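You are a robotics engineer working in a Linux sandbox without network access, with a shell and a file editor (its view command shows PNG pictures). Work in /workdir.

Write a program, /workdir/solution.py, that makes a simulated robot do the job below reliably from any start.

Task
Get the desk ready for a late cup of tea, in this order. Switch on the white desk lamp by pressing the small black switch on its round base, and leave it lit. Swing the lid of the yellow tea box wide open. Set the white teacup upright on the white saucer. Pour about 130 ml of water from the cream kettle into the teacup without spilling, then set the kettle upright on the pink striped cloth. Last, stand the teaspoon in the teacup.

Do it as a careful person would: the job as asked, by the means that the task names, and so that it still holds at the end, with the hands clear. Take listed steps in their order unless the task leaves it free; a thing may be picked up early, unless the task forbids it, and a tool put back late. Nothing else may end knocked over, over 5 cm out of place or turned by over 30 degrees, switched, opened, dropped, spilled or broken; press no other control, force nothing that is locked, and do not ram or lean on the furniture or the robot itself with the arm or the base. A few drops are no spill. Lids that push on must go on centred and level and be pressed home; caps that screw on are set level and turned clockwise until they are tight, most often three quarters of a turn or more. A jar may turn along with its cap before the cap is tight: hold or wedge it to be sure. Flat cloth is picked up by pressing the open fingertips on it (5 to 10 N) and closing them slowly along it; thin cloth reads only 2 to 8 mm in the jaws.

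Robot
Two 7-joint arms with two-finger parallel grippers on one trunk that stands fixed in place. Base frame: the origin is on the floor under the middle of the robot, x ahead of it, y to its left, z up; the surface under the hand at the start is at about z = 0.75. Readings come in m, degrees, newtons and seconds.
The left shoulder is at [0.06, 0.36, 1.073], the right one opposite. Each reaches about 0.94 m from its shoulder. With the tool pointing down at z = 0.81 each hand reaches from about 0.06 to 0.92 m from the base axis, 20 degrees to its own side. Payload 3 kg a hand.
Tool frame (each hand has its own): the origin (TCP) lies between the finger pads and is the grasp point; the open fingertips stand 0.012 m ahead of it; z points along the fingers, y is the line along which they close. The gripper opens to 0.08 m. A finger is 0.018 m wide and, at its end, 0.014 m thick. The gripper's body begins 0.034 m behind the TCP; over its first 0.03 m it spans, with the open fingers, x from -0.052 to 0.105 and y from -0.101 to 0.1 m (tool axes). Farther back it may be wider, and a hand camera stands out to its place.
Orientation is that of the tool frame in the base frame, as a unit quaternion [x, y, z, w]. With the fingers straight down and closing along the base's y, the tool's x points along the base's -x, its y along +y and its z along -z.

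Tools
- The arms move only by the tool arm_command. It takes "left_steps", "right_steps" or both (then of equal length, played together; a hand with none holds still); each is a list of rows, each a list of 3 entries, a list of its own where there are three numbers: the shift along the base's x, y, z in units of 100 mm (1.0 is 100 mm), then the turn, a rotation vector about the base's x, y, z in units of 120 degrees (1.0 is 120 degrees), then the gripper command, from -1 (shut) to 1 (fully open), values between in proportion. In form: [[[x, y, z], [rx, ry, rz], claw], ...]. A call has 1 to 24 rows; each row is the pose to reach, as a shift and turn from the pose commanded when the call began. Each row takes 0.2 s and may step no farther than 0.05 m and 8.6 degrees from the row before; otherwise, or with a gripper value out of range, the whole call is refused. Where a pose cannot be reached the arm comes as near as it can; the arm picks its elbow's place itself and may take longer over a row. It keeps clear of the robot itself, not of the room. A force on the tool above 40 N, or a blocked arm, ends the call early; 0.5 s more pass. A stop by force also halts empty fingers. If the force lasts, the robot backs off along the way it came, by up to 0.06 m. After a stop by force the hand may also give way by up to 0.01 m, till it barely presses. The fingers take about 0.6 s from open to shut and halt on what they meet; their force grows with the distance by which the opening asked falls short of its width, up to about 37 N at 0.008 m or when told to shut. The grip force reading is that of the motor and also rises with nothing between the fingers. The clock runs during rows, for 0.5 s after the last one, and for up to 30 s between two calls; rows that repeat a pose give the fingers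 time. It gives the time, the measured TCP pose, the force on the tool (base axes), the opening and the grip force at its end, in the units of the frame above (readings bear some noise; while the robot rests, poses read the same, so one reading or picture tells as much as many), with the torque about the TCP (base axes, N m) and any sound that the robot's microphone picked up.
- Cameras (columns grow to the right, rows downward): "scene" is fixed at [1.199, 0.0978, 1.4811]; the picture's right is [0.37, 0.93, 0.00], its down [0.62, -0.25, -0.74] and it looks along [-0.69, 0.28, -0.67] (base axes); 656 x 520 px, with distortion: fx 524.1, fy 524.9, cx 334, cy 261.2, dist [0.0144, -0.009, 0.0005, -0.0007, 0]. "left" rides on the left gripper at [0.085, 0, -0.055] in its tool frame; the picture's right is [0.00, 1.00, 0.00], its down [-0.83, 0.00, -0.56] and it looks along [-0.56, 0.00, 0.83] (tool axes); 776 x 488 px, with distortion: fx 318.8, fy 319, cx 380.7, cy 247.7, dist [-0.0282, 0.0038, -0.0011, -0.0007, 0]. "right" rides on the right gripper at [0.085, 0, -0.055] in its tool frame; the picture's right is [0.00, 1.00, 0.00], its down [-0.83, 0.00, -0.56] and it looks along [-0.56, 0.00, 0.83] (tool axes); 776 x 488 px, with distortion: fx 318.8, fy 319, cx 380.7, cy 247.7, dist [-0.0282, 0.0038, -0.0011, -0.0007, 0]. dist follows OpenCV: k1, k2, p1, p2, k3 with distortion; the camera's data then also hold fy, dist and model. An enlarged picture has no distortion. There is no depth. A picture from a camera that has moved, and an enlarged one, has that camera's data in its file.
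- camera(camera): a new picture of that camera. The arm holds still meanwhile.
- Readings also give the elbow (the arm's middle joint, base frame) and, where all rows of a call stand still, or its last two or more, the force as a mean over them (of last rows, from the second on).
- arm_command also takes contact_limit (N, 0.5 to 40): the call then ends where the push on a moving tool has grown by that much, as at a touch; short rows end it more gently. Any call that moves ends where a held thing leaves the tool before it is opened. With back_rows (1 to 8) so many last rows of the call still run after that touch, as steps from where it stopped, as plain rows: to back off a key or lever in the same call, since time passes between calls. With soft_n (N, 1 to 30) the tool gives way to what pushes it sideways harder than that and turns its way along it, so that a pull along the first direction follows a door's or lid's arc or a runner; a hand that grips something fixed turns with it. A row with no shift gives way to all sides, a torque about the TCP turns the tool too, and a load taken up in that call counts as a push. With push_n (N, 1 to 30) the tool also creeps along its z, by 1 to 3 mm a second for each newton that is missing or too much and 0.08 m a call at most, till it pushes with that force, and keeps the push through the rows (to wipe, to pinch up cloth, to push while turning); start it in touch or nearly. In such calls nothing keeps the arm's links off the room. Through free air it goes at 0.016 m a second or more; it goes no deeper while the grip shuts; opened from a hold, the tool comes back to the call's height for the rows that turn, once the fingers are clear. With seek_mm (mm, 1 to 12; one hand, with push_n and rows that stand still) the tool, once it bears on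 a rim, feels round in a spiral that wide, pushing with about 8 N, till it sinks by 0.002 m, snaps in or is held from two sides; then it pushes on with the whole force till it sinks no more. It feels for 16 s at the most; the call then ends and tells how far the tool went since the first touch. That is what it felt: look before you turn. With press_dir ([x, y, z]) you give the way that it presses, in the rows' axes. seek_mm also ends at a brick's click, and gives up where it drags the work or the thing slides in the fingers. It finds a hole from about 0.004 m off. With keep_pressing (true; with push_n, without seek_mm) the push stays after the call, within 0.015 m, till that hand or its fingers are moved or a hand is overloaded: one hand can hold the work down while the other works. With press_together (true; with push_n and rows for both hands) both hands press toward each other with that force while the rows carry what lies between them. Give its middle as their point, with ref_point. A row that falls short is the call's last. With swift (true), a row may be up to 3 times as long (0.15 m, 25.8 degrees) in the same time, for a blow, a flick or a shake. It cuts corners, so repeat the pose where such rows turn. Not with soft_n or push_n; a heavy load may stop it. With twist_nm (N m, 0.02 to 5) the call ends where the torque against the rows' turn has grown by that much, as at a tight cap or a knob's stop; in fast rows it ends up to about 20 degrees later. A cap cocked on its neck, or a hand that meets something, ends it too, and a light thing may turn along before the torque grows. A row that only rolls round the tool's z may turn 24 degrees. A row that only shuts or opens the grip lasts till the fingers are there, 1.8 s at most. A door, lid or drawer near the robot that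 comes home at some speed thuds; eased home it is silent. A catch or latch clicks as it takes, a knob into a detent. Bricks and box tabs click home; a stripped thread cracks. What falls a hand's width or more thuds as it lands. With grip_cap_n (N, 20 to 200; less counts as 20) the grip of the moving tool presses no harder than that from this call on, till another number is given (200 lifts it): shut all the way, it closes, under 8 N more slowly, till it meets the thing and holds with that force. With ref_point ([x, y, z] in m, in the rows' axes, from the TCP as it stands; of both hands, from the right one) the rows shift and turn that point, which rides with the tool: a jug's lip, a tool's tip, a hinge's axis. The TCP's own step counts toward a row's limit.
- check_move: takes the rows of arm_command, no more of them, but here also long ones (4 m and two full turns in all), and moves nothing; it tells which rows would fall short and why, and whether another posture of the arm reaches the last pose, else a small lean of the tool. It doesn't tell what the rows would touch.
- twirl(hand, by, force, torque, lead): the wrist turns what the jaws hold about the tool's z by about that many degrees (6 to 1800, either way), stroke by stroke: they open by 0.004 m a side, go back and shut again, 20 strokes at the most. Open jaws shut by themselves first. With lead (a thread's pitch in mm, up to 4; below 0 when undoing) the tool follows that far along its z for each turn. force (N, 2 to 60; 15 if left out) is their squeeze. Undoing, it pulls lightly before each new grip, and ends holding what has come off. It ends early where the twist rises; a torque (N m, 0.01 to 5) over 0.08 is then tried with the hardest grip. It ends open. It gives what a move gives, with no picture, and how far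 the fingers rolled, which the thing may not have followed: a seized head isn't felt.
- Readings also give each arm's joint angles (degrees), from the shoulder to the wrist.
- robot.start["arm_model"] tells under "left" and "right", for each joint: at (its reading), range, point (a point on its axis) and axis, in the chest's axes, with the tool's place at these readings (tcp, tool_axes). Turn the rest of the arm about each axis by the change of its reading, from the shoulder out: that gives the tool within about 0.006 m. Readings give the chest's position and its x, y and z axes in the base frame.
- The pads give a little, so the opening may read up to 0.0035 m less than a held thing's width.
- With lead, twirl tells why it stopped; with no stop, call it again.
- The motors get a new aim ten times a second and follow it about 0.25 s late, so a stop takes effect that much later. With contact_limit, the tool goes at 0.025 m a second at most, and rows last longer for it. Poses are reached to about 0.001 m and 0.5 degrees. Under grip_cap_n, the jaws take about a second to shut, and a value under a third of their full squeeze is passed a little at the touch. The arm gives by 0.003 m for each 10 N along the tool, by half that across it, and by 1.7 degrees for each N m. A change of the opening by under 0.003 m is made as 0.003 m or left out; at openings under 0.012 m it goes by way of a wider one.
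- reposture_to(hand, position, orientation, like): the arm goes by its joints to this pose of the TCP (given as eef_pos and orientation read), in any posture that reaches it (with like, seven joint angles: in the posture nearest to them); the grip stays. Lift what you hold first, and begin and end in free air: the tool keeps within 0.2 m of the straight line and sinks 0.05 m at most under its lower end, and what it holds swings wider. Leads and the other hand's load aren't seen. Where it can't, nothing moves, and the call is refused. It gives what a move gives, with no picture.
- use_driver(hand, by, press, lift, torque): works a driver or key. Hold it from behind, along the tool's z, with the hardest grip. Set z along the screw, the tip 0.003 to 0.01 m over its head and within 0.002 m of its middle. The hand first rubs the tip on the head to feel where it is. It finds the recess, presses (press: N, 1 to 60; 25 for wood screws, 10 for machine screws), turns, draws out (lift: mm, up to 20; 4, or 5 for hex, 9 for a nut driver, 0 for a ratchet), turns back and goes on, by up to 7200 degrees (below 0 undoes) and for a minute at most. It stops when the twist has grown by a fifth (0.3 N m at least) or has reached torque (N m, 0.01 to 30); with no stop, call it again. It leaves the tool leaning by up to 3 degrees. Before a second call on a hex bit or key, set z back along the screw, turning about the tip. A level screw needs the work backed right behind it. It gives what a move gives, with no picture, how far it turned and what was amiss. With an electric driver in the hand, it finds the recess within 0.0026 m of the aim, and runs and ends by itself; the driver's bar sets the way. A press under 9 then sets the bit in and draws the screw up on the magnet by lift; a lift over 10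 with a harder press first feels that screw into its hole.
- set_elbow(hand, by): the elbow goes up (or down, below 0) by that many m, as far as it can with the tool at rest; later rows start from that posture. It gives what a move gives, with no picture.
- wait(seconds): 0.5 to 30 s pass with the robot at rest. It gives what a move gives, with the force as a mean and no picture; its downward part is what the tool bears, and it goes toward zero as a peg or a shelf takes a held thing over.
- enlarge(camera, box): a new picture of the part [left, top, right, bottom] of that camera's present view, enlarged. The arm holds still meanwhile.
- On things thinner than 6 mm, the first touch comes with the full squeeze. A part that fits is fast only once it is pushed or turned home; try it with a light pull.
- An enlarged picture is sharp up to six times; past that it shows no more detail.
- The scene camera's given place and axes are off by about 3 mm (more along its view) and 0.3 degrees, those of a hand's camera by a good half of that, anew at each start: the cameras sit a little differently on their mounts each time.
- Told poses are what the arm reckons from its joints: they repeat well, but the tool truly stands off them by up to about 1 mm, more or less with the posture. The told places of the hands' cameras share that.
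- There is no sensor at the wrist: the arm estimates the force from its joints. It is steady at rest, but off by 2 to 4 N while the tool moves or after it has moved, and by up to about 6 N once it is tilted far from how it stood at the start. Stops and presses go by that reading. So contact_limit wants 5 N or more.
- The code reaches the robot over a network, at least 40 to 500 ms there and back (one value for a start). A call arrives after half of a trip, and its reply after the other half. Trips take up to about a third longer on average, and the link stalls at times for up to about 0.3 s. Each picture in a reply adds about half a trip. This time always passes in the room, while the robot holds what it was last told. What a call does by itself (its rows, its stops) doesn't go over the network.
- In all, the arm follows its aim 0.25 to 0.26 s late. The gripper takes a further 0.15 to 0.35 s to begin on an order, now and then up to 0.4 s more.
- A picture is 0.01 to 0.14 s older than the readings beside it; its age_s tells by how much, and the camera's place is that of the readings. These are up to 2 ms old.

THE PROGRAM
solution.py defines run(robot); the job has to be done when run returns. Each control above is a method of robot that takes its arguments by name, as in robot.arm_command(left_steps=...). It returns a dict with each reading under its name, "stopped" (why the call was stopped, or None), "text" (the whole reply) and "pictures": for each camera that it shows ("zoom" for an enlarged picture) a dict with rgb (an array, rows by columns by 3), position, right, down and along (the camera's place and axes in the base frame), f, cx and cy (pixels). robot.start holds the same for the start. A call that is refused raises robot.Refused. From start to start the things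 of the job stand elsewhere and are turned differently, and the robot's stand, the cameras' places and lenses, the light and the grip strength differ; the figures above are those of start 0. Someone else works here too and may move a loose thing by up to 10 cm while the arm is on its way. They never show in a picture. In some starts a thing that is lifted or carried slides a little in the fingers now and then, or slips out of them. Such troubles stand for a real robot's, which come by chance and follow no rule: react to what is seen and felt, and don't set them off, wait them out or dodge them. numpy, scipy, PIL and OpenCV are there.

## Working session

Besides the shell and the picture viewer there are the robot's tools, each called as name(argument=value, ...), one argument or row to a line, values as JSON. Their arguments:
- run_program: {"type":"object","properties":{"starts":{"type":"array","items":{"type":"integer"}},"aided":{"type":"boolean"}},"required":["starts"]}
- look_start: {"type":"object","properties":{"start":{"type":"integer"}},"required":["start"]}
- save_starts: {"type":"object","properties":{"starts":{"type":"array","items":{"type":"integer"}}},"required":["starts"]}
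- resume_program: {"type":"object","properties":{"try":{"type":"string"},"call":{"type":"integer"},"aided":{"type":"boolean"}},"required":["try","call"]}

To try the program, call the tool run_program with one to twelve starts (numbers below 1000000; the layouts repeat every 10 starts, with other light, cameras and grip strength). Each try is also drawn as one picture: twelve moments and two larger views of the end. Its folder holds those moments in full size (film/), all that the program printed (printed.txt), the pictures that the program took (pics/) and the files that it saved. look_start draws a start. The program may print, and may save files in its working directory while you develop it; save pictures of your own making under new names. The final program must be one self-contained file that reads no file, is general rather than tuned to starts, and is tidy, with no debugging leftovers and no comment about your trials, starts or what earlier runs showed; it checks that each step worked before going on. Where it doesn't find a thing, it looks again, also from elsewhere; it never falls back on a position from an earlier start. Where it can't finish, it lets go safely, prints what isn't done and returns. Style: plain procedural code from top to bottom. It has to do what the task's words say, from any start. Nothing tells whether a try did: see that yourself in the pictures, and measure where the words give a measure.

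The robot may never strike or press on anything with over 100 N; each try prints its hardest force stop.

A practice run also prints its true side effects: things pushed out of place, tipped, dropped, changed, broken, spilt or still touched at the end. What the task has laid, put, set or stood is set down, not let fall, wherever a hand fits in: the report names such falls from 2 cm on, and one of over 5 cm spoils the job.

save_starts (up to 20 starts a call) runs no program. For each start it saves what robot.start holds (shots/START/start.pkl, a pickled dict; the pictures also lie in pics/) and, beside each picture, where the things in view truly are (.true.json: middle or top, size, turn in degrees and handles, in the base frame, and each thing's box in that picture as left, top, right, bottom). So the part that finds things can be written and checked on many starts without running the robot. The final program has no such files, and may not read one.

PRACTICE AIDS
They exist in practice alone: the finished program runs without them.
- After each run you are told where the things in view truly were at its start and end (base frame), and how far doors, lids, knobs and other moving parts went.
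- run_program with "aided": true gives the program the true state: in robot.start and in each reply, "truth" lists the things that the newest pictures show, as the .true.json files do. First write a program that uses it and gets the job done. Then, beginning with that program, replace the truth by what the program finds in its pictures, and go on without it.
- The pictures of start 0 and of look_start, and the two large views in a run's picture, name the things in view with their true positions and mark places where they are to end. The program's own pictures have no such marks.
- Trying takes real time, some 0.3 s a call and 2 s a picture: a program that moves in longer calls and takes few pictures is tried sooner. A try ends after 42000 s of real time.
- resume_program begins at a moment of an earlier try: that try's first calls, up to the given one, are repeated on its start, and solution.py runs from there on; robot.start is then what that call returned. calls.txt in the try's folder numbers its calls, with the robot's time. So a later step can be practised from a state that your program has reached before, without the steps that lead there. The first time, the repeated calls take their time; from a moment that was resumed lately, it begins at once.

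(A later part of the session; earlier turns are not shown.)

```bash
cd /workdir; cat dev/src/n_steps.py dev/src/o_kettle.py
```

```text
# ---------------------------------------------------------------- the lamp

def plan_lamp():
    """Press with the shut fingers or, for more reach, with the lower finger of the open hand."""
    switch, plans = placed(SWITCH, state["things"]["lamp"]), []
    for opening, leans, rolls in ((0, (0, 15, 30, 42, 52), (0, 160, 180, 200)), (0.08, (45, 52, 60), (160, 175, 185, 200))):
        choices = []
        for lean, turn, roll in np.radians(list(product(leans, range(0, 360, 15), rolls))):
            fingers = heading(turn) * np.sin(lean) - UP * np.cos(lean)
            axes = spin(fingers, roll) @ tool_axes(fingers, heading(turn + np.pi / 2))
            low = -np.clip(axes[2, :2] / 0.3, -1, 1)
            corner = [0.007 * low[0], np.sign(low[1]) * 0.047 + 0.003 * low[1] if opening else 0.009 * low[1], 0.012]
            aim = switch - axes @ corner, axes
            choices.append(dict(pose=raised(backed(aim, 0.06), 0.015), aim=aim, opening=opening, cost=0.35 * lean + opening))
        plans += extend(open_plans(choices, count=400, seeds=12, opening=opening, floor=0.03), "press",
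                        lambda plan: [dict(way=[raised(plan["aim"], 0.01), raised(plan["aim"], -0.004)])],
                        touching=("lamp base",), floor=None, opening=opening)
    return best_plans(plans, 1)


def switch_on_lamp():
    plan, follow_thing = approach("lamp", plan_lamp)
    hand, aim = plan["hand"], follow_thing(plan["aim"])
    start = pose_of(hand)
    for force in (14, 22, 30):
        if lamp_is_lit():
            break
        move(hand, raised(aim, 0.008), step=0.012)
        glide(hand, raised(aim, -0.018), step=0.0015, contact_limit=force)
        move(hand, raised(aim, 0.01), start, step=0.012)
    go_home(hand)
    if not lamp_is_lit():
        raise Failed("the lamp stayed dark")


# ---------------------------------------------------------------- the tea box

def lid_way(lean, side, push):
    """In the box's frame: tool poses that hook the lid's edge with the fingertips and swing it back."""
    axes = tool_axes([-np.sin(lean), 0, -np.cos(lean)], np.array([0, 1.0, 0]))
    corner = axes @ [0.008, 0, 0.011]
    way = [(0.037, 0.039), (0.03 - push, 0.039), (0.03 - push, 0.048)]
    for angle in np.radians(np.arange(10, 115, 13)):
        radius = np.interp(angle, np.radians([0, 60, 114]), [0.06, 0.054, 0.046])
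        way.append((HINGE[0] - push + radius * np.cos(angle - 0.03), HINGE[2] + radius * np.sin(angle - 0.03)))
    way += [(-0.03, 0.105), (0, 0.14)]
    return [(np.array([x, side, z]) - corner, axes) for x, z in way]


def plan_lid():
    choices = []
    for lean in np.radians([12, 20, 30, 40]):
        for side in (0, -0.015, 0.015):
            way = [joined(state["things"]["box"], pose) for pose in lid_way(lean, side, 0.004)]
            choices.append(dict(pose=raised(backed(way[0], 0.03), 0.04), aim=way[1], swing=way, opening=0,
                                cost=abs(lean - 0.6) + 10 * abs(side)))
    return extend(open_plans(choices, seeds=40, opening=0, gone=("lid",)), "swing", lambda plan: [dict(way=plan["swing"])],
                  touching=("box",), gone=("lid",), floor=None, opening=0)


def open_tea_box():
    plan, follow_thing = approach("box", plan_lid, make_room(plan_lid, "cup", plan_cup_shift, 0.05))
    hand, way = plan["hand"], [follow_thing(pose) for pose in plan["swing"]]
    state["lid open"] = True
    move(hand, way[0], step=0.008, contact_limit=10)
    glide(hand, way[1], step=0.002, contact_limit=6)
    move(hand, *way[2:-2], step=0.003, rest=2, contact_limit=15)
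    move(hand, *way[-2:], step=0.01)
    opened = lid_angle(hand)
    go_home(hand)
    if opened < np.radians(95):
        raise Failed(f"the lid is open by {np.degrees(opened):.0f} degrees only")


# ---------------------------------------------------------------- the cup

def cup_grips():
    """Grips from above on the cup's wall, away from its handle."""
    return [((heading(turn) * 0.0405 + UP * 0.053, tool_axes(-UP - 0.15 * heading(turn), side * heading(turn))),
             0.1 * max(0, np.cos(turn))) for turn, side in product(np.radians(range(60, 301, 20)), (1, -1))]


def plan_cup_shift(least):
    """Plans that set the cup a little farther from the tea box."""
    cup, ways = state["things"]["cup"], []
    for distance, turn in product((0.05, 0.09), np.radians([0, 40, -40, 80, -80])):
        goal = standing(cup[0] + distance * heading(bearing(cup[0] - state["things"]["box"][0]) + turn), yaw_of(cup))
        if desk_is_bare([point for point in placed(ring(0.04, 0, 10), goal) if np.linalg.norm(point - cup[0]) > 0.05]):
            ways.append([raised(cup, 0.02), raised(goal, 0.02), goal])
    return plan_shift("cup", plan_grasp("cup", cup_grips()), ways, plan_lid, least)


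def plan_cup_way(plans):
    """Add the way on to the saucer: low over the desk, straight or round what stands between."""
    goal = state["things"]["saucer"][0]

    def over(plan, cup):
        yaw, aside, found = yaw_of(cup), np.cross(UP, unit(goal - cup[0] + 1e-6)), []
        to_kettle = unit(state["things"].get("kettle", cup)[0] - goal + 1e-6)
        for height, detour, turn in product((0.034, 0.125), (0, -0.06, 0.06, -0.13, 0.13), (0, -0.7, 0.7, -1.5, 1.5)):
            stops = [standing(cup[0], yaw, height), standing((cup[0] + goal) / 2 + detour * aside, yaw + turn / 2, height),
                     standing(goal, yaw + turn, height), standing(goal, yaw + turn, 0.034)]
            crowding = max(0, heading(yaw + turn) @ to_kettle - 0.3)
            found.append(dict(stops=stops, cost=5 * height + abs(detour) + 0.1 * abs(turn) + 0.6 * crowding))
        return found

    plans = plan_carry(plans, "cup", "over", over, touching=("saucer",))
    plans = plan_carry(plans, "cup", "on", lambda plan, cup: [dict(stops=[raised(cup, -0.028)])], touching=("saucer",))
    return plan_release(plans, "cup", touching=("saucer",))


def cup_is_on_saucer(within):
    return np.linalg.norm((state["things"]["cup"][0] - state["things"]["saucer"][0])[:2]) < within


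def set_cup_on_saucer():
    hand = grasp("cup", lambda: plan_cup_way(plan_grasp("cup", cup_grips())))[0]["hand"]
    carry(hand, raised(held_pose(hand), 0.015), step=0.005)
    for _ in range(4):
        check_hold(hand)
        survey("saucer", hand)
        carry(hand, *best(plan_cup_way(plan_held(hand)), "carry the cup to the saucer")["over stops"], step=0.012, angle=0.06)
        check_hold(hand)
        if look_closely("saucer", hand) and np.linalg.norm((state["things"]["saucer"][0] - held_pose(hand)[0])[:2]) < 0.02:
            break
    else:
        raise Failed("the saucer was never where it had been seen")
    seat = standing(state["things"]["saucer"][0], yaw_of(held_pose(hand)), WELL)
    carry(hand, raised(seat, 0.02), raised(seat, 0.008), step=0.006)
    lower(hand, seat)
    let_go(hand)
    seen = look_closely("cup", hand) and look_closely("saucer", hand)
    go_home(hand)
    if not seen or not cup_is_on_saucer(0.008):
        raise Failed("the cup does not stand in the middle of the saucer")


# ---------------------------------------------------------------- the kettle

# The fingers hold the full kettle only near its balance, so it is rocked on to its toe and
# carried tipped forward, well short of where it pours.
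CARRY_TILT = np.radians(46)
CARRY_HEIGHT = 0.055


def kettle_grips():
    """Grips on the upright of the handle, from either side, closing in the handle's plane."""
    bar, grips = unit([-0.055, 0, 1]), []
    for side in (1, -1):
        for pitch, skew in np.radians([(0, 20), (0, 30), (15, 23), (30, 26)]):
            level = side * np.array([0, 1.0, 0]) * np.cos(skew) - np.cross([0, 1, 0], bar) * np.sin(skew)
            fingers = level * np.cos(pitch) - bar * np.sin(pitch)
            for camera_up in (1, -1) if pitch == 0 else (1,):
                axes = tool_axes(fingers, camera_up * np.cross(level, bar))
                grips.append(((np.array([0.125, 0, 0.14]) - 0.003 * fingers, axes),
                              0.3 * pitch + (skew - 0.35) + 0.15 * (camera_up < 0)))
    return grips


def carry_stops(kettle, goal, turn, rise):
    """The kettle's poses from where it hangs until its toe is at goal, turned, and arching by rise."""
    toe, yaw = placed(TOE, kettle), yaw_of(kettle)
    return [tipped(TOE, toe + part * (goal - toe) + rise * min(1, 3 * part, 3 - 3 * part) * UP, yaw + part * turn, CARRY_TILT)
            for part in np.linspace(0, 1, 7)[1:]]


def pouring(yaw, tilt, clearance):
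    """The kettle's pose with its spout over the cup, as low as the cup and the toe's clearance allow."""
    cup = state["things"]["cup"][0]
    over_toe = (spin([0, 1, 0], -tilt) @ (SPOUT - TOE))[2] + 0.008
    height = max(DESK + clearance + over_toe, cup[2] + 0.084)
    return tipped(SPOUT, np.r_[cup[:2], height] + 0.02 * heading(yaw), yaw, tilt)


def plan_kettle():
    return plan_lift(plan_grasp("kettle", kettle_grips(), stations=((0.1, 0.04), (0.05, 0))))


def plan_lift(plans):
    def options(plan, kettle):
        toe, yaw, found = placed(TOE, kettle), yaw_of(kettle), []
        for turn in np.radians([0, -25, 25, -50, 50]):
            stops = [tipped(TOE, toe, yaw + turn * np.clip(1.5 * part - 0.3, 0, 1), CARRY_TILT * part)
                     for part in np.linspace(0, 1, 7)[1:]]
            found.append(dict(stops=stops + [raised(stops[-1], CARRY_HEIGHT)], cost=0.4 * abs(turn)))
        return found

    return plan_pour(plan_carry(plans, "kettle", "lift", options, count=20))


def plan_pour(plans):
    def over(plan, kettle):
        found = []
        for turn in np.radians(np.arange(-200, 201, 20)):
            yaw = yaw_of(kettle) + turn
            goal = placed(TOE, pouring(yaw, CARRY_TILT, CARRY_HEIGHT))
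            found += [dict(stops=carry_stops(kettle, goal, turn, rise), cost=0.05 * abs(turn) + 2 * rise) for rise in (0, 0.07)]
        return found

    def tilting(plan, kettle):
        yaw = yaw_of(kettle)
        clearance = 0.014 if desk_is_bare(placed(ring(0.05, 0, 8, (0.17, 0)), standing(state["things"]["cup"][0], yaw))) else 0.044
        stops = [pouring(yaw, tilt, clearance) for tilt in np.radians([46, 55, 65, 75, 84, 65, 46])]
        return [dict(stops=stops + [kettle], clearance=clearance, cost=5 * clearance)]

    plans = plan_carry(plans, "kettle", "over", over, count=100)
    rim = placed(ring(0.035, 0.06, 8), state["things"]["cup"])
    for plan in plans:
        centres, radii = arm_balls(plan["hand"], plan["joints"][None], 0.026, load_of("kettle", plan["grip"]))
        plan["cost"] += 0.3 * (sight_gap(state["scene eye"][None], rim, centres[0], radii).min() < 0.01)
    return plan_rest(plan_carry(plans, "kettle", "pour", tilting, count=20, touching=("cup",)))


def plan_rest(plans):
    cloth = state["things"]["cloth"][0] + 0.005 * UP

    def over(plan, kettle):
        found = []
        for turn in np.radians(np.arange(-160, 161, 20)):
            goal = placed(TOE, standing(cloth, yaw_of(kettle) + turn, CARRY_HEIGHT))
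            handle = cloth + 0.11 * heading(yaw_of(kettle) + turn)
            crowding = sum(max(0, 0.25 - np.linalg.norm(handle - state["things"][name][0])) for name in ("spoon", "cup")
                           if name in state["things"])
            found += [dict(stops=carry_stops(kettle, goal, turn, rise), cost=0.05 * abs(turn) + 2 * (rise + crowding))
                      for rise in (0, 0.07)]
        return found

    def landing(plan, kettle):
        toe = np.r_[placed(TOE, kettle)[:2], cloth[2]]
        return [dict(stops=[tipped(TOE, toe, yaw_of(kettle), tilt) for tilt in np.linspace(CARRY_TILT, 0, 6)])]

    plans = plan_carry(plan_carry(plans, "kettle", "rest", over, count=100), "kettle", "land", landing)
    return plan_release(plans, "kettle")


def plan_kettle_turn(least):
    """Plans that turn the kettle where it stands, by the top of its handle."""
    kettle, grips = state["things"]["kettle"], []
    for lean, roll, side in product(np.radians([0, 15, 30]), np.radians([0, -22, 22]), (1, -1)):
        axes = spin([1, 0, 0], roll) @ tool_axes([-np.sin(lean), 0, -np.cos(lean)], np.array([0, side, 0.0]))
        grips.append(((np.array([0.088, 0, 0.181]) - 0.002 * axes[:, 2], axes), 0.2 * lean + 0.4 * abs(roll)))
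    ways = [[standing(kettle[0], yaw_of(kettle) + part * turn) for part in np.linspace(0, 1, 13)[1:]]
            for turn in np.radians([35, -35, 65, -65, 95, -95, 125, -125, 160, -160])]
    return plan_shift("kettle", plan_grasp("kettle", grips), ways, plan_kettle, least)


def lift_kettle():
    plan, follow_thing = grasp("kettle", plan_kettle, make_room(plan_kettle, "kettle", plan_kettle_turn, 0.45))
    state["free spot"] = state["things"]["kettle"][0]
    carry(plan["hand"], *[follow_thing(stop) for stop in plan["lift stops"]], step=0.012, angle=0.045, rest=2)
    return plan["hand"]


def bring_kettle_to_cup(hand):
    """Gives the plan that the pouring is to follow."""
    for _ in range(4):
        check_hold(hand)
        survey("cup", "saucer")
        if not cup_is_on_saucer(0.025):
            raise Failed("the cup no longer stands on the saucer")
        plan, cup = best(plan_pour(plan_held(hand)), "bring the kettle to the cup"), state["things"]["cup"]
        carry(hand, *plan["over stops"], step=0.014, angle=0.06, rest=2)
        check_hold(hand)
        survey("cup")
        if np.linalg.norm(state["things"]["cup"][0] - cup[0]) < 0.015:
            return plan
    raise Failed("the cup was never where it had been seen")


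def set_kettle_on_cloth(hand):
    for _ in range(4):
        check_hold(hand)
        survey("cloth")
        plan, cloth = best(plan_rest(plan_held(hand)), "bring the kettle to the cloth"), state["things"]["cloth"]
        carry(hand, *plan["rest stops"], step=0.014, angle=0.06, rest=2)
        check_hold(hand)
        survey("cloth")
        if np.linalg.norm(state["things"]["cloth"][0] - cloth[0]) < 0.02:
            break
    landing = plan["land stops"]
    carry(hand, raised(landing[0], 0.012), step=0.008, angle=0.03)
    lower(hand, landing[0], spare=0.012)
    toe, yaw = placed(TOE, held_pose(hand)), yaw_of(landing[0])
    carry(hand, *[tipped(TOE, toe, yaw, tilt) for tilt in np.linspace(CARRY_TILT, 0.05, 8)[1:]], step=0.012, angle=0.045)
    carry(hand, tipped(TOE, toe, yaw, 0), angle=0.015, rest=2)
    let_go(hand)
    look_closely("kettle", hand)
    go_home(hand)


def pour_and_rest():
    hand = lift_kettle()
    pour(hand, bring_kettle_to_cup(hand))
    set_kettle_on_cloth(hand)
```

```bash
cd /workdir; cat dev/src/q_spoon.py dev/stub.py dev/e20.py dev/truth.py dev/off.py dev/plans.py dev/exp.sh
```

```text
# ---------------------------------------------------------------- the spoon

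def spoon_grips(sides):
    """Grips from above on the spoon's handle; side 1 has the camera over the handle, -1 over the bowl."""
    grips = []
    for lean, side in product(np.radians([12, 0, 22]), sides):
        axes = tool_axes([side * np.sin(lean), 0, -np.cos(lean)], np.array([0, side, 0.0]))
        grips.append(((np.array([-0.024, 0, 0.001 + 0.009 * np.sin(lean)]) - 0.012 * axes[:, 2], axes), abs(lean - 0.2)))
    return grips


def spoon_in_cup(yaw, pitch, height=0.0):
    """The spoon's pose with its tip on the cup's floor and its handle raised by pitch."""
    return tipped(SPOON_TIP, state["things"]["cup"][0] + (0.009 + height) * UP + 0.006 * heading(yaw), yaw, -pitch)


def plan_spoon():
    return plan_spoon_way(plan_grasp("spoon", spoon_grips((1,))))


def plan_spoon_way(plans):
    def over(plan, spoon):
        tip, yaw, found = placed(SPOON_TIP, spoon), yaw_of(spoon), []
        for turn, height in product(np.radians(range(-180, 181, 20)), (0.1, 0.17)):
            above = spoon_in_cup(yaw + turn, np.radians(58), 0.08)
            goal = placed(SPOON_TIP, above)
            stops = [tipped(SPOON_TIP, np.r_[(tip + part * (goal - tip))[:2], DESK + height], yaw + part * turn, -part * np.radians(58))
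                     for part in np.linspace(0, 1, 5)]
            found.append(dict(stops=stops + [above], cost=0.05 * abs(turn) + 2 * height))
        return found

    def into(plan, spoon):
        return [dict(stops=[spoon_in_cup(yaw_of(spoon), np.radians(pitch)) for pitch in (58, 54)])]

    plans = plan_carry(plan_carry(plans, "spoon", "over", over), "spoon", "into", into, touching=("cup", "saucer"))
    return plan_release(plans, "spoon", touching=("cup",))


def plan_spoon_shift(least):
    """Plans that lay the spoon where the kettle stood."""
    spoon, spot, ways = state["things"]["spoon"], state.get("free spot"), []
    for turn, aside in product(np.radians([0, 45, -45, 90, -90, 135, -135, 179]), (0, 0.12, -0.12)) if spot is not None else ():
        middle = (spoon[0] + spot) / 2 + aside * np.cross(UP, unit(spot - spoon[0] + 1e-6))
        goal = standing(spot, yaw_of(spoon) + turn)
        ways.append([raised(spoon, 0.09), standing(middle, yaw_of(spoon) + turn / 2, 0.09), raised(goal, 0.09), goal])
        ways.append([raised(spoon, 0.25), raised(goal, 0.25), goal])
    return plan_shift("spoon", plan_grasp("spoon", spoon_grips((1, -1))), ways, plan_spoon, least)


def stand_spoon_in_cup():
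    hand = grasp("spoon", plan_spoon, make_room(plan_spoon, "spoon", plan_spoon_shift, 0.25))[0]["hand"]
    carry(hand, raised(held_pose(hand), 0.015), step=0.005)
    for _ in range(4):
        check_hold(hand)
        survey("cup")
        cup = state["things"]["cup"]
        stops = best(plan_spoon_way(plan_held(hand)), "bring the spoon to the cup")["over stops"]
        carry(hand, *stops, step=0.015, angle=0.08)
        check_hold(hand)
        if look_closely("cup", hand) and np.linalg.norm(state["things"]["cup"][0] - cup[0]) < 0.015:
            break
    else:
        raise Failed("the cup was never where it had been seen")
    yaw = yaw_of(stops[-1])
    carry(hand, *[spoon_in_cup(yaw, np.radians(58), height) for height in (0.08, 0.012)], step=0.008)
    carry(hand, spoon_in_cup(yaw, np.radians(54)), step=0.003, angle=0.02, rest=2)
    let_go(hand)
    stands = spoon_stands(hand)
    go_home(hand)
    if not stands:
        raise Failed("the spoon does not stand in the cup")

CAMERA_PLACE=np.array([0.085,0,-0.055])
CAMERA_AXES=np.column_stack([[0,1,0],np.cross(unit([-0.5625,0,0.8268]),[0,1,0]),unit([-0.5625,0,0.8268])])
def desk_is_bare(p): return True
import pickle,json
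DUMP=[]
def shot(cam,tag):
    r=note(state['robot'].camera(camera=cam)); pic=r['pictures'][cam]
    DUMP.append(dict(cam=cam,tag=tag,position=list(map(float,pic['position'])),truth=dict(TR),lid=state['lid open'],
        arms={h:dict(q=posture(h),pose=pose_of(h),width=float(reading(h,'width')),holds=state[h]['holds'],grip=state[h].get('grip')) for h in HANDS}))
    pickle.dump(DUMP,open('dump.pkl','wb')); return pic
def refresh(*names):
    T=true_things()
    for n in names or T:
        if n in T and n not in (state['left']['holds'],state['right']['holds']): state['things'][n]=T[n]
def survey(*names):
    for cam in ('scene',)+tuple(n for n in names if n in HANDS): shot(cam,'survey '+' '.join(names))
    refresh()
def look_closely(name,hand):
    shot(hand,'close '+name); refresh(name); return True
def say(tag,*names):
    print('  [%.0f s, %.0f real]'%(state['readings']['clock'],time.time()-T0),tag,*[{k:v for k,v in TR[n].items() if k in('centre','yaw','tilt','now','foot_top_z')} for n in names])
FULL={'cup':'teacup','kettle':'kettle','spoon':'teaspoon'}
def look_at_load(hand):
    n=state[hand]['holds']; shot(hand,'load '+n); p=held_pose(hand)
    say('load %s w %.4f F %s T %s believed %s yaw %.0f tilt %.0f'%(n,reading(hand,'width'),reading(hand,'force'),reading(hand,'torque'),placed([{'cup':0.013,'kettle':0.031,'spoon':0}[n],0,{'cup':0.031,'kettle':0.098,'spoon':0.007}[n]],p).round(3),np.degrees(bearing(p[1][:,0])),np.degrees(np.arccos(p[1][2,2].clip(-1,1)))),FULL[n])
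def lamp_is_lit():
    shot('scene','lit?'); state['presses']=state.get('presses',0)+1; r=state['readings']; say('lit?','desk lamp switch'); return state['presses']>1
def lid_angle(hand):
    shot(hand,'lid angle'); say('lid','tea box lid','tea box'); refresh('box'); return np.radians(TR['tea box lid']['now'])
def spoon_stands(hand):
    shot(hand,'spoon stands'); say('spoon','teaspoon','teacup'); return True
def pour(hand,plan):
    yaw=yaw_of(plan['over stops'][-1]); carry(hand,pouring(yaw,np.radians(50),plan['clearance']),step=0.006,angle=0.03)
    check_hold(hand); shot(other_hand(hand),'pour'); pz('scene',shot('scene','pour'),state['things']['cup'][0]+0.04*UP,0.085)
    carry(hand,plan['over stops'][-1],step=0.008,angle=0.03)
T0=time.time()
_play=play
def play(hand,poses,**o):
    s=_play(hand,poses,**o); r=state['readings']
    extra=[l for l in r['text'].split('\n') if not l.startswith(('left_','right_','chest','clock','stops so','hardest'))]
    if extra: print('     ',extra,'F',reading(hand,'force'),'off',(1000*(pose_of(hand)[0]-poses[-1][0])).round(1))
    return s
_best=best
def best(plans,what):
    p=_best(plans,what); print('  plan',what,p['hand'],'ease %.2f cost %.2f'%(p['ease'],p['cost'])); return p
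def run(robot):
    begin(robot)
    for h in HANDS: go_home(h)
    for c in ('scene',)+HANDS: shot(c,'home')
    for step in (switch_on_lamp,open_tea_box,set_cup_on_saucer,pour_and_rest,stand_spoon_in_cup):
        say(step.__name__)
        try: step()
        except Failed as e:
            print('FAILED',e)
            for h in HANDS: withdraw(h)
        for c in ('scene',)+HANDS: shot(c,'home')
        refresh(); say('   after','kettle','teacup')


# ---- dev only
import time
TR={}
_note=note
def note(reply):
    for t in reply.get('truth',[]) or []: TR[t['name']]=t
    return _note(reply)
def true_things(T=None):
    T=T or TR; out={}
    def f(n,name,off):
        if n in T:
            a=np.radians(T[n]['yaw']); out[name]=standing((np.array(T[n]['centre'])-off*heading(a))[:2],a,T[n]['foot_top_z'][0]-DESK)
    f('kettle','kettle',0.031); f('teacup','cup',0.013); f('saucer','saucer',0); f('teaspoon','spoon',0)
    if 'dish cloth' in T:
        c=np.array(T['dish cloth']['corners']); out['cloth']=standing(c.mean(axis=0)[:2],bearing(c[1]-c[0]))
    l=T.get('tea box lid')
    if l:
        fr=-unit(np.cross(l['axis'],UP)); a=bearing(fr); out['box']=standing((np.array(l['pivot'])+0.030*fr)[:2],a)
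        if 'tea box' in T:
            b=np.radians(T['tea box']['yaw']); a=b+np.round((a-b)/(np.pi/2))*np.pi/2
            out['box']=standing(np.array(T['tea box']['centre'][:2]),a)
    if 'desk lamp switch' in T and l:
        if 'lampyaw' not in state: state['lampyaw']=np.round(a/(np.pi/4))*(np.pi/4)-np.radians(55)
        ya=state['lampyaw']; sw=np.array(T['desk lamp switch']['centre'])
        out['lamp']=standing((sw-0.055*heading(ya+np.radians(58)))[:2],ya)
    return out
def begin(robot):
    state.update({'robot':robot,'random':np.random.default_rng(0),'things':{},'lid open':False}); note(robot.start)
    learn_arms(robot.start if 'arm_model' in robot.start else ARMS); state['things'].update(true_things())
    for h in HANDS: state[h]['opening']=float(reading(h,'width'))
    state['scene eye']=np.array((robot.start['pictures'] if 'scene' in robot.start.get('pictures',{}) else robot.camera(camera='scene')['pictures'])['scene']['position'])
def snap(cam='scene'):
    return note(state['robot'].camera(camera=cam))['pictures'][cam]
def weigh(h,tag=''):
    r=note(state['robot'].wait(seconds=1.0)); print(tag,'F',r[h+'_mean force'],'T',r[h+'_torque'],'w',r[h+'_width'],'gf',r[h+'_grasp_force'],'t',r['clock'])
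def pz(cam,pic,P,rad):
    d=np.asarray(P,float)-pic['position']; z=d@pic['along']; c=np.array([pic['cx']+pic['f']*(d@pic['right'])/z,pic['cy']+pic['f']*(d@pic['down'])/z]); s=pic['f']*rad/z
    H,W=pic['rgb'].shape[:2]
    box=[int(max(0,c[0]-s)),int(max(0,c[1]-s)),int(min(W,c[0]+s)),int(min(H,c[1]+s))]
    return note(state['robot'].enlarge(camera=cam,box=box))['pictures']['zoom']
ARMS={'arm_model': {'left': {'at': [32.52, -4.5, 4.87, 114.24, 0.42, 70.22, 37.25], 'range': [[-164.0, 164.0], [-99.0, 99.0], [-164.0, 164.0], [6.0, 174.0], [-164.0, 164.0], [-33.0, 179.0], [-209.0, 119.0]], 'point': [[0.06, 0.36, 0.0], [0.06, 0.36, 0.0], [0.0391, 0.3733, 0.315], [0.1044, 0.3234, 0.3215], [0.414, 0.0873, 0.2693], [0.414, 0.0873, 0.2693], [0.4841, 0.034, 0.1623]], 'axis': [[0.0, 0.0, -1.0], [0.5376, 0.8432, 0.0], [0.0661, -0.0421, -0.9969], [0.607, 0.7947, 0.0067], [-0.7493, 0.5695, 0.338], [0.605, 0.7962, -0.0003], [-0.0002, 0.0005, 1.0]], 'slides': [False, False, False, False, False, False, False], 'tcp': [0.4841, 0.034, 0.0623], 'tool_axes': [[-1.0, -0.0003, -0.0002], [-0.0003, 1.0, -0.0005], [0.0002, -0.0005, -1.0]]}, 'right': {'at': [1.83, -35.05, 1.13, 150.73, 0.98, 64.26, 2.54], 'range': [[-164.0, 164.0], [-99.0, 99.0], [-164.0, 164.0], [6.0, 174.0], [-164.0, 164.0], [-33.0, 179.0], [-209.0, 119.0]], 'point': [[0.06, -0.36, 0.0], [0.06, -0.36, 0.0], [-0.1214, -0.3658, 0.2587], [-0.0539, -0.362, 0.3061], [0.3275, -0.3447, 0.214], [0.3275, -0.3447, 0.214], [0.4155, -0.3407, 0.1071]], 'axis': [[0.0, 0.0, 1.0], [-0.0319, 0.9995, 0.0], [-0.574, -0.0183, 0.8187], [-0.048, 0.9988, -0.0113], [0.9004, 0.0384, -0.4334], [-0.0406, 0.9992, 0.0041], [0.0008, 0.0042, -1.0]], 'slides': [False, False, False, False, False, False, False], 'tcp': [0.4156, -0.3403, 0.0071], 'tool_axes': [[-1.0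, 0.0037, -0.0008], [0.0037, 1.0, 0.0042], [0.0008, 0.0042, -1.0]]}}, 'chest position': [0.0, -0.0001, 1.073], 'chest axes': [[1.0, 0.0, 0.0], [0.0, 1.0, 0.0], [0.0, 0.0, 1.0]]}
import sys; sys.path.insert(0,"/workdir/dev")
import pickle,json,glob,os
for f in sorted(glob.glob('/workdir/dev/src/[a-y]_*.py'))+['/workdir/dev/truth.py']+(['/workdir/dev/stub.py'] if os.environ.get('STUB','1')=='1' else []): exec(compile(open(f).read(),f,'exec'))
np.set_printoptions(precision=3,suppress=True,linewidth=200)
class Refused(Exception): pass
class Fake:
    Refused=Refused
    def __init__(s,i):
        s.start=pickle.load(open(f'/workdir/shots/{i}/start.pkl','rb')); s.start['truth']=[t for c in ('scene','left','right') for t in json.load(open(f'/workdir/shots/{i}/pics/000_{c}.true.json'))['things']]
def load_start(i):
    state.clear(); TR.clear(); r=Fake(i); begin(r); return r
def put(hand,q):
    R=dict(state['readings']); p,a=tool_pose(hand,q); R[hand+'_joint angles']=np.degrees(q); R[hand+'_eef_pos']=p; R[hand+'_orientation']=Rotation.from_matrix(a).as_quat(); state['readings']=R
def fake_travel(hand,goal):
    route=find_route(hand,goal) or find_route(hand,goal,0.012)
    if not route: print('   NO ROUTE',hand)
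    put(hand,goal); return route
_extend=extend
def verbose():
    global extend
    def extend(plans,leg,options,count=30,**kw):
        out=_extend(plans,leg,options,count,**kw); print('      ',leg,len(plans),'->',len(out),'best ease %.2f'%max([p['ease'] for p in out] or [0]),'(in %.2f)'%max([p['ease'] for p in plans] or [0])); return out
def why(hand,q,opening=None,load=None,gone=()):
    c,r=arm_balls(hand,q[None],opening,load); c=c[0]; out=[]
    for n,cy in obstacles().items():
        if n in gone: continue
        g=np.array([cylinder_gap(c[9:],*y)-r[9:] for y in cy]); k=np.unravel_index(g.argmin(),g.shape)
        if g.min()<0.03: out.append((n,int(k[0]),int(k[1])+9,round(float(g.min())*1000)))
    return out,'lim',int(np.degrees(limit_room(hand,q))),'low',int(1000*(c[9:,2]-r[9:]-DESK).min())
def trace(p,leg,q,pose,**kw):
    tr,able=follow(p['hand'],q[None],[[pose,*p[leg]]])
    for k in range(0,tr.shape[1],max(1,tr.shape[1]//10)): print('   ',k,np.degrees(tr[0,k]).round(),why(p['hand'],tr[0,k],**kw))
exec(open('/workdir/dev/off.py').read())
travel=fake_travel
def show(tag,f):
    t=time.time(); P=f(); t=time.time()-t
    if not P: print('  ',tag,'NONE %.1fs'%t); return
    p=P[0]; print('  ',tag,p['hand'],'ease %.2f cost %.2f n=%d %.1fs'%(p['ease'],p['cost'],len(P),t),np.degrees(p['first']).round(),'route',len(find_route(p['hand'],p['first']) or [])); return p
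def eased(tag,planner,name,shifter,wanted):
    p=show(tag,planner); e=p['ease'] if p else 0
    if e<wanted:
        q=show('   shift',lambda:shifter(e))
        if q: state['things'][name]=q['shift stops'][-1]; print('       to',state['things'][name][0],np.degrees(yaw_of(state['things'][name])).round(),'top',max(s[0][2] for s in q['shift stops'])); p=show('   then '+tag,planner)
    return p
def whole():
    for h in HANDS: go_home(h)
    T=state['things']
    show('lamp',plan_lamp); eased('lid',plan_lid,'cup',plan_cup_shift,0.05); state['lid open']=True; p=show('cup',lambda: plan_cup_way(plan_grasp("cup", cup_grips())))
    if not p: return
    T['cup']=p['on stops'][-1]
    p=eased('kettle',plan_kettle,'kettle',plan_kettle_turn,0.45)
    if not p: return
    print('      yaws',[int(np.degrees(yaw_of(p[k+' stops'][-1]))) for k in ('lift','over','rest')],p['grip'][1][:,[0,2]].T.round(1).tolist())
    state['free spot']=T['kettle'][0]; T['kettle']=p['land stops'][-1]
    eased('spoon',plan_spoon,'spoon',plan_spoon_shift,0.25)
if __name__=='__main__':
  for i in map(int,sys.argv[1:]):
    load_start(i); print(i); whole()
#!/bin/bash
# exp.sh experiment.py : solution.py = sources (without main) + dev helpers + experiment
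cd /workdir; cat $(ls dev/src/[a-y]_*.py) dev/truth.py "$@" > solution.py; python3 -m py_compile solution.py
```

```bash
cd /workdir; dev/exp.sh dev/stub.py dev/e20.py
```

```text
(no output)
```

run_program(
  starts=[2],
  aided=true,
)

```text
start 2: the program ran to its end; ended at 224 s after 124 calls; force stops 0; side effects: none; picture: runs/027_start2/film.png
truly, at the start (base frame, m): desk lamp switch middle [0.893, -0.166, 0.772], slid to -0.0 (shut 0.0, open 0.002); tea box lid middle [0.649, -0.12, 0.8], turned to -0.0 degrees (shut 0.0, open 115.0); teacup middle [0.485, -0.103, 0.781], turned 21.0 degrees; saucer middle [0.57, -0.29, 0.76], turned -90.0 degrees; kettle middle [0.391, -0.29, 0.848], turned 0.0 degrees; dish cloth middle [0.41, -0.5, 0.753], its own corners [[0.334, -0.423, 0.751], [0.333, -0.43, 0.753], [0.337, -0.429, 0.754], [0.341, -0.426, 0.756]], 27% lying open; teaspoon middle [0.6, -0.44, 0.757], turned 90.0 degrees; kettle lid middle [0.363, -0.289, 0.949], turned to -0.0 degrees (shut 0.0, open 82.0); kettle switch middle [0.415, -0.387, 0.772], turned to -0.0 degrees (shut 0.0, open 14.0); scale power key middle [0.588, -0.554, 0.766], slid to -0.0 (shut 0.0, open 0.002); tea box middle [0.65, -0.12, 0.774], turned -90.0 degrees
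truly, at the end (base frame, m): desk lamp switch middle [0.893, -0.166, 0.772], slid to -0.0 (shut 0.0, open 0.002); tea box lid middle [0.699, -0.12, 0.829], turned to 108.8 degrees (shut 0.0, open 115.0); teacup middle [0.582, -0.285, 0.787], turned 18.0 degrees; saucer middle [0.57, -0.29, 0.76], turned -90.0 degrees; kettle middle [0.395, -0.529, 0.852], turned -121.0 degrees; dish cloth middle [0.411, -0.499, 0.752], its own corners [[0.334, -0.423, 0.751], [0.334, -0.429, 0.753], [0.338, -0.428, 0.755], [0.342, -0.426, 0.757]], 27% lying open; teaspoon middle [0.57, -0.32, 0.811], turned 92.0 degrees; kettle lid middle [0.411, -0.507, 0.953], turned to -0.0 degrees (shut 0.0, open 82.0)
truly, parts that move: desk lamp switch slides from 0 (shut) to 2 (open) mm: -0 at the start, -0 to 2 on the way, -0 at the end; tea box lid turns from 0 (shut) to 115 (open) degrees: -0 at the start, -0 to 108.8 on the way, 108.8 at the end; kettle lid turns from 0 (shut) to 82 (open) degrees: -0 at the start, -0 to -0 on the way, -0 at the end; kettle switch turns from 0 (shut) to 14 (open) degrees: -0 at the start, -0 to -0 on the way, 0 at the end; scale power key slides from 0 (shut) to 2 (open) mm: -0 at the start, -0 to -0 on the way, -0 at the end; scale tare key slides from 0 (shut) to 2 (open) mm: -0 at the start, -0 to -0 on the way, -0 at the end; exercise book cover turns from 180 (shut) to 0 (open) degrees: 0 at the start, 0 to 0 on the way, 0 at the end
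op_z': [0.752, 0.951]} {'centre': [0.582, -0.285, 0.787], 'yaw': 18.0, 'tilt': 0, 'foot_top_z': [0.756, 0.818]}
  [180 s, 252 real] stand_spoon_in_cup
  plan get at the spoon right ease 0.32 cost 0.36
      ["right joints allow a turn about the tool's z of: [280.0, -190.0]"] F [ 0.   0.6 -0.8] off [0.2 0.2 0.3]
      ["right joints allow a turn about the tool's z of: [270.0, -140.0]"] F [-0.4 -0.1 -1.3] off [-0.4 -0.  -0. ]
      ["right joints allow a turn about the tool's z of: [270.0, -140.0]", "stopped in row 9 (right hand): the force on the tool changed by as much as was asked; the commanded pose now lies on the row's line, as far along as the tool got"] F [-0.8  1.8  0.2] off [-0.5  0.3  5.2]
      ["right joints allow a turn about the tool's z of: [270.0, -140.0]"] F [ 0.   0.9 -0.7] off [ 0.1  0.1 -0.4]
      ["right joints allow a turn about the tool's z of: [270.0, -140.0]"] F [ 0.   0.8 -0.7] off [0. 0. 0.]
      ["right joints allow a turn about the tool's z of: [270.0, -140.0]"] F [-1.   0.7 -1.4] off [ 0.  -0.1  0.2]
  [201 s, 273 real] load spoon w 0.0063 F [-1.   0.7 -1.4] T [-0.22 -0.1  -0.23] believed [ 0.6   -0.44   0.772] yaw 90 tilt 0 {'centre': [0.599, -0.44, 0.773], 'yaw': 90.0, 'tilt': 0, 'foot_top_z': [0.765, 0.78]}
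  plan bring the spoon to the cup right ease 0.49 cost 0.27
      ["right joints allow a turn about the tool's z of: [230.0, -160.0]"] F [1.2 0.6 0.5] off [ 0.4 -0.3  0.1]
  [207 s, 281 real] load spoon w 0.0063 F [1.2 0.6 0.5] T [-0.07  0.02 -0.02] believed [ 0.57  -0.321  0.904] yaw 90 tilt 58 {'centre': [0.57, -0.32, 0.905], 'yaw': 89.0, 'tilt': 58, 'foot_top_z': [0.842, 0.968]}
      ["right joints allow a turn about the tool's z of: [220.0, -170.0]"] F [0.8 1.2 2.1] off [-0.1  0.   0.3]
      ["right joints allow a turn about the tool's z of: [230.0, -170.0]"] F [0.8 0.5 1.1] off [-0.2  0.5 -0.2]
      ["right joints allow a turn about the tool's z of: [230.0, -170.0]"] F [0.8 0.5 1.3] off [0. 0. 0.]
      ["right joints allow a turn about the tool's z of: [230.0, -160.0]"] F [1.5 0.1 0.4] off [ 0.1 -0.1  0.3]
  [218 s, 292 real] spoon {'centre': [0.57, -0.32, 0.811], 'yaw': 92.0, 'tilt': 44, 'foot_top_z': [0.757, 0.865]} {'centre': [0.582, -0.285, 0.787], 'yaw': 18.0, 'tilt': 0, 'foot_top_z': [0.756, 0.818]}
  [223 s, 298 real]    after {'centre': [0.395, -0.529, 0.852], 'yaw': -121.0, 'tilt': 1, 'foot_top_z': [0.752, 0.951]} {'centre': [0.582, -0.285, 0.787], 'yaw': 18.0, 'tilt': 0, 'foot_top_z': [0.756, 0.818]}
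```

View /workdir/runs/027_start2/film.png

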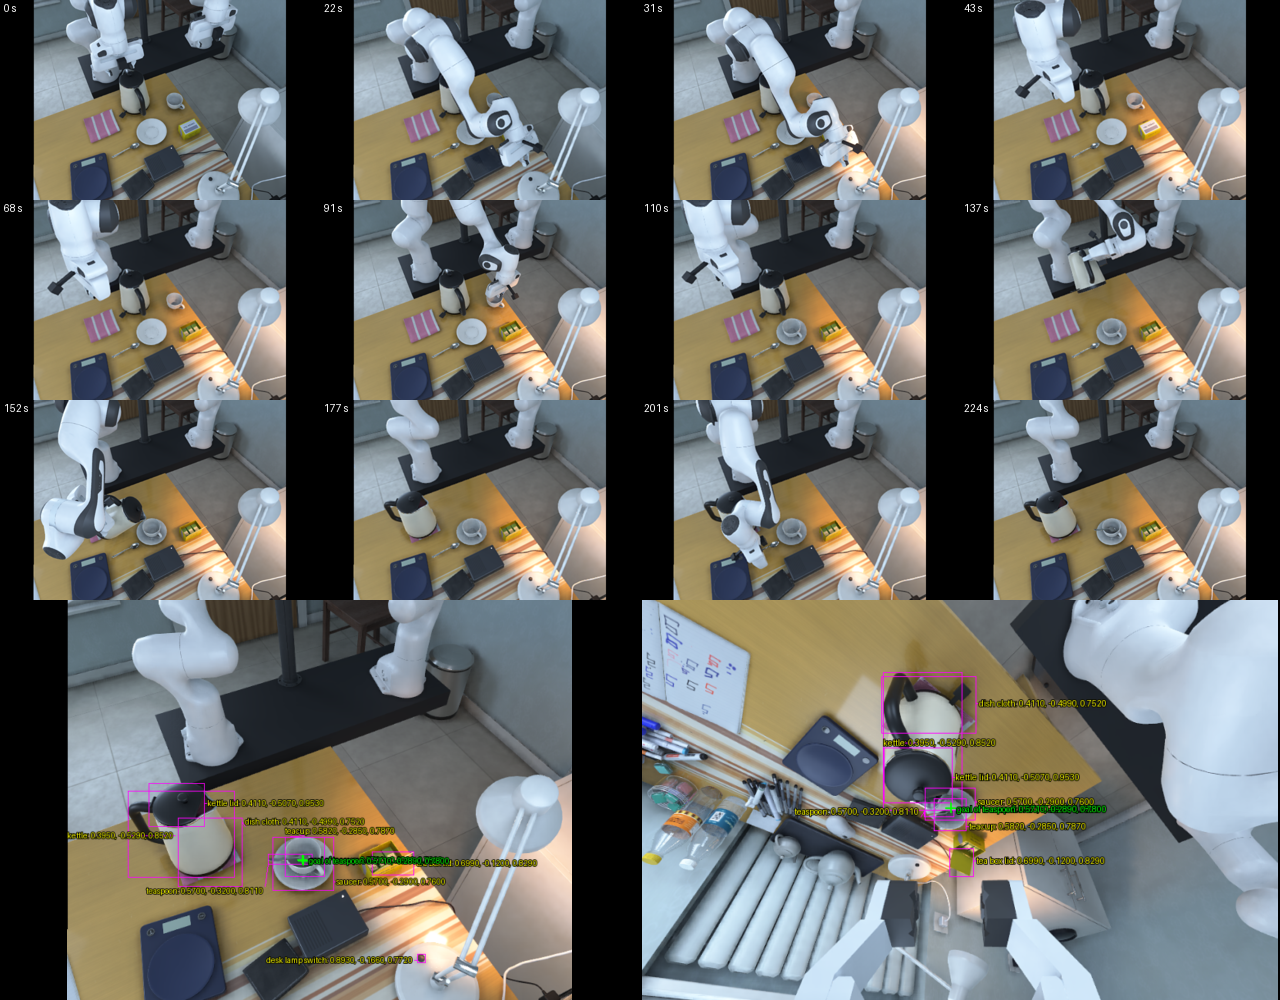

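```bash
cd /workdir; grep -v "joints allow a turn about the tool's z of: \[[-0-9., ]*\]\"\] F" runs/027_start2/printed.txt | cut -c1-330; ls runs/027_start2 runs/027_start2/pics | head -120
```

```text
  [9 s, 10 real] switch_on_lamp
  plan get at the lamp right ease 0.83 cost 0.44
  [22 s, 24 real] lit? {'centre': [0.893, -0.166, 0.772], 'now': -0.0}
      ["right joints allow a turn about the tool's z of: [240.0, -100.0]", 'heard: click', "stopped in row 13 (right hand): the force on the tool changed by as much as was asked; the commanded pose now lies on the row's line, as far along as the tool got"] F [0.3 2.5 4.9] off [-0.2  2.6 17.7]
  [30 s, 32 real] lit? {'centre': [0.893, -0.166, 0.772], 'now': -0.0}
  [37 s, 38 real] lit? {'centre': [0.893, -0.166, 0.772], 'now': -0.0}
  [37 s, 40 real]    after {'centre': [0.391, -0.29, 0.848], 'yaw': 0.0, 'tilt': 0, 'foot_top_z': [0.75, 0.946]} {'centre': [0.485, -0.103, 0.781], 'yaw': 21.0, 'tilt': 0, 'foot_top_z': [0.75, 0.812]}
  [37 s, 40 real] open_tea_box
  plan get at the box right ease 0.90 cost 0.49
  [65 s, 68 real] lid {'centre': [0.699, -0.12, 0.829], 'now': 108.8} {'centre': [0.659, -0.12, 0.774], 'yaw': -90.0, 'tilt': 0, 'foot_top_z': [0.75, 0.799]}
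  [71 s, 74 real]    after {'centre': [0.391, -0.29, 0.848], 'yaw': 0.0, 'tilt': 0, 'foot_top_z': [0.75, 0.946]} {'centre': [0.485, -0.103, 0.781], 'yaw': 21.0, 'tilt': 0, 'foot_top_z': [0.75, 0.812]}
  [71 s, 74 real] set_cup_on_saucer
  plan get at the cup right ease 0.58 cost 0.28
  [90 s, 97 real] load cup w 0.0042 F [ 0.9  0.7 -3. ] T [ 0.    0.06 -0.15] believed [ 0.485 -0.103  0.796] yaw 21 tilt 0 {'centre': [0.484, -0.103, 0.796], 'yaw': 18.0, 'tilt': 1, 'foot_top_z': [0.764, 0.827]}
  plan carry the cup to the saucer right ease 0.58 cost 0.19
  [96 s, 106 real] load cup w 0.0042 F [-0.8 -0.3 -1.1] T [ 0.05 -0.03 -0.02] believed [ 0.582 -0.285  0.815] yaw 21 tilt 0 {'centre': [0.581, -0.285, 0.815], 'yaw': 18.0, 'tilt': 0, 'foot_top_z': [0.783, 0.846]}
      ["right joints allow a turn about the tool's z of: [340.0, -80.0]", "stopped in row 9 (right hand): the force on the tool changed by as much as was asked; the commanded pose now lies on the row's line, as far along as the tool got"] F [ 0.5 -0.2 -0.2] off [0.6 0.5 8.5]
  [112 s, 125 real]    after {'centre': [0.391, -0.29, 0.848], 'yaw': 0.0, 'tilt': 0, 'foot_top_z': [0.75, 0.946]} {'centre': [0.582, -0.285, 0.787], 'yaw': 18.0, 'tilt': 0, 'foot_top_z': [0.756, 0.818]}
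  [112 s, 125 real] pour_and_rest
  plan get at the kettle right ease 0.80 cost 0.43
  [138 s, 159 real] load kettle w 0.0227 F [  1.8   0.4 -12.2] T [ 0.23 -0.4  -0.28] believed [ 0.29  -0.289  0.947] yaw 1 tilt 46 {'centre': [0.29, -0.288, 0.948], 'yaw': -2.0, 'tilt': 46, 'foot_top_z': [0.8, 1.096]}
  plan bring the kettle to the cup right ease 1.00 cost 0.30
  [148 s, 174 real] load kettle w 0.0227 F [ -2.2   3.1 -15.4] T [-0.5   0.19  0.16] believed [ 0.487 -0.434  0.955] yaw -120 tilt 46 {'centre': [0.487, -0.435, 0.955], 'yaw': -122.0, 'tilt': 46, 'foot_top_z': [0.806, 1.103]}
  [151 s, 178 real] load kettle w 0.0227 F [ -1.7   2.9 -15.2] T [-0.42  0.15  0.02] believed [ 0.488 -0.433  0.913] yaw -120 tilt 50 {'centre': [0.488, -0.434, 0.913], 'yaw': -123.0, 'tilt': 50, 'foot_top_z': [0.765, 1.062]}
  [154 s, 184 real] load kettle w 0.0227 F [ -1.1   2.4 -16.1] T [-0.41  0.26 -0.14] believed [ 0.487 -0.434  0.954] yaw -119 tilt 47 {'centre': [0.487, -0.435, 0.954], 'yaw': -122.0, 'tilt': 47, 'foot_top_z': [0.806, 1.103]}
  plan bring the kettle to the cloth right ease 1.00 cost 0.04
  [157 s, 190 real] load kettle w 0.0227 F [ -2.2   2.3 -15.7] T [-0.27  0.22 -0.05] believed [ 0.445 -0.439  0.946] yaw -119 tilt 46 {'centre': [0.445, -0.439, 0.946], 'yaw': -122.0, 'tilt': 46, 'foot_top_z': [0.798, 1.095]}
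      ["right joints allow a turn about the tool's z of: [140.0, -270.0]", "stopped in row 11 (right hand): the force on the tool changed by as much as was asked; the commanded pose now lies on the row's line, as far along as the tool got"] F [ -2.1   2.5 -11.2] off [-0.  -0.5 11.6]
  [180 s, 252 real]    after {'centre': [0.395, -0.529, 0.852], 'yaw': -121.0, 'tilt': 1, 'foot_top_z': [0.752, 0.951]} {'centre': [0.582, -0.285, 0.787], 'yaw': 18.0, 'tilt': 0, 'foot_top_z': [0.756, 0.818]}
  [180 s, 252 real] stand_spoon_in_cup
  plan get at the spoon right ease 0.32 cost 0.36
      ["right joints allow a turn about the tool's z of: [270.0, -140.0]", "stopped in row 9 (right hand): the force on the tool changed by as much as was asked; the commanded pose now lies on the row's line, as far along as the tool got"] F [-0.8  1.8  0.2] off [-0.5  0.3  5.2]
  [201 s, 273 real] load spoon w 0.0063 F [-1.   0.7 -1.4] T [-0.22 -0.1  -0.23] believed [ 0.6   -0.44   0.772] yaw 90 tilt 0 {'centre': [0.599, -0.44, 0.773], 'yaw': 90.0, 'tilt': 0, 'foot_top_z': [0.765, 0.78]}
  plan bring the spoon to the cup right ease 0.49 cost 0.27
  [207 s, 281 real] load spoon w 0.0063 F [1.2 0.6 0.5] T [-0.07  0.02 -0.02] believed [ 0.57  -0.321  0.904] yaw 90 tilt 58 {'centre': [0.57, -0.32, 0.905], 'yaw': 89.0, 'tilt': 58, 'foot_top_z': [0.842, 0.968]}
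  [218 s, 292 real] spoon {'centre': [0.57, -0.32, 0.811], 'yaw': 92.0, 'tilt': 44, 'foot_top_z': [0.757, 0.865]} {'centre': [0.582, -0.285, 0.787], 'yaw': 18.0, 'tilt': 0, 'foot_top_z': [0.756, 0.818]}
  [223 s, 298 real]    after {'centre': [0.395, -0.529, 0.852], 'yaw': -121.0, 'tilt': 1, 'foot_top_z': [0.752, 0.951]} {'centre': [0.582, -0.285, 0.787], 'yaw': 18.0, 'tilt': 0, 'foot_top_z': [0.756, 0.818]}
runs/027_start2:
calls.txt
dump.pkl
film
film.png
pics
printed.txt
solution.py

runs/027_start2/pics:
000_left.json
000_left.png
000_right.json
000_right.png
000_scene.json
000_scene.png
006_scene.json
006_scene.png
007_left.json
007_left.png
008_right.json
008_right.png
013_right.json
013_right.png
015_scene.json
015_scene.png
020_scene.json
020_scene.png
024_scene.json
024_scene.png
025_scene.json
025_scene.png
026_left.json
026_left.png
027_right.json
027_right.png
032_right.json
032_right.png
041_right.json
041_right.png
045_scene.json
045_scene.png
046_left.json
046_left.png
047_right.json
047_right.png
051_right.json
051_right.png
056_right.json
056_right.png
057_scene.json
057_scene.png
058_right.json
058_right.png
061_right.json
061_right.png
062_right.json
062_right.png
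068_right.json
068_right.png
069_right.json
069_right.png
074_scene.json
074_scene.png
075_left.json
075_left.png
076_right.json
076_right.png
081_right.json
081_right.png
084_right.json
084_right.png
090_right.json
090_right.png
091_scene.json
091_scene.png
095_right.json
095_right.png
096_scene.json
096_scene.png
098_right.json
098_right.png
099_left.json
099_left.png
100_scene.json
100_scene.png
101_zoom.json
101_zoom.png
103_right.json
103_right.png
104_scene.json
104_scene.png
106_right.json
106_right.png
107_scene.json
107_scene.png
115_right.json
115_right.png
119_scene.json
119_scene.png
120_left.json
120_left.png
121_right.json
121_right.png
126_right.json
126_right.png
133_right.json
133_right.png
134_scene.json
134_scene.png
136_right.json
136_right.png
137_right.json
137_right.png
143_right.json
143_right.png
146_scene.json
146_scene.png
147_left.json
147_left.png
```

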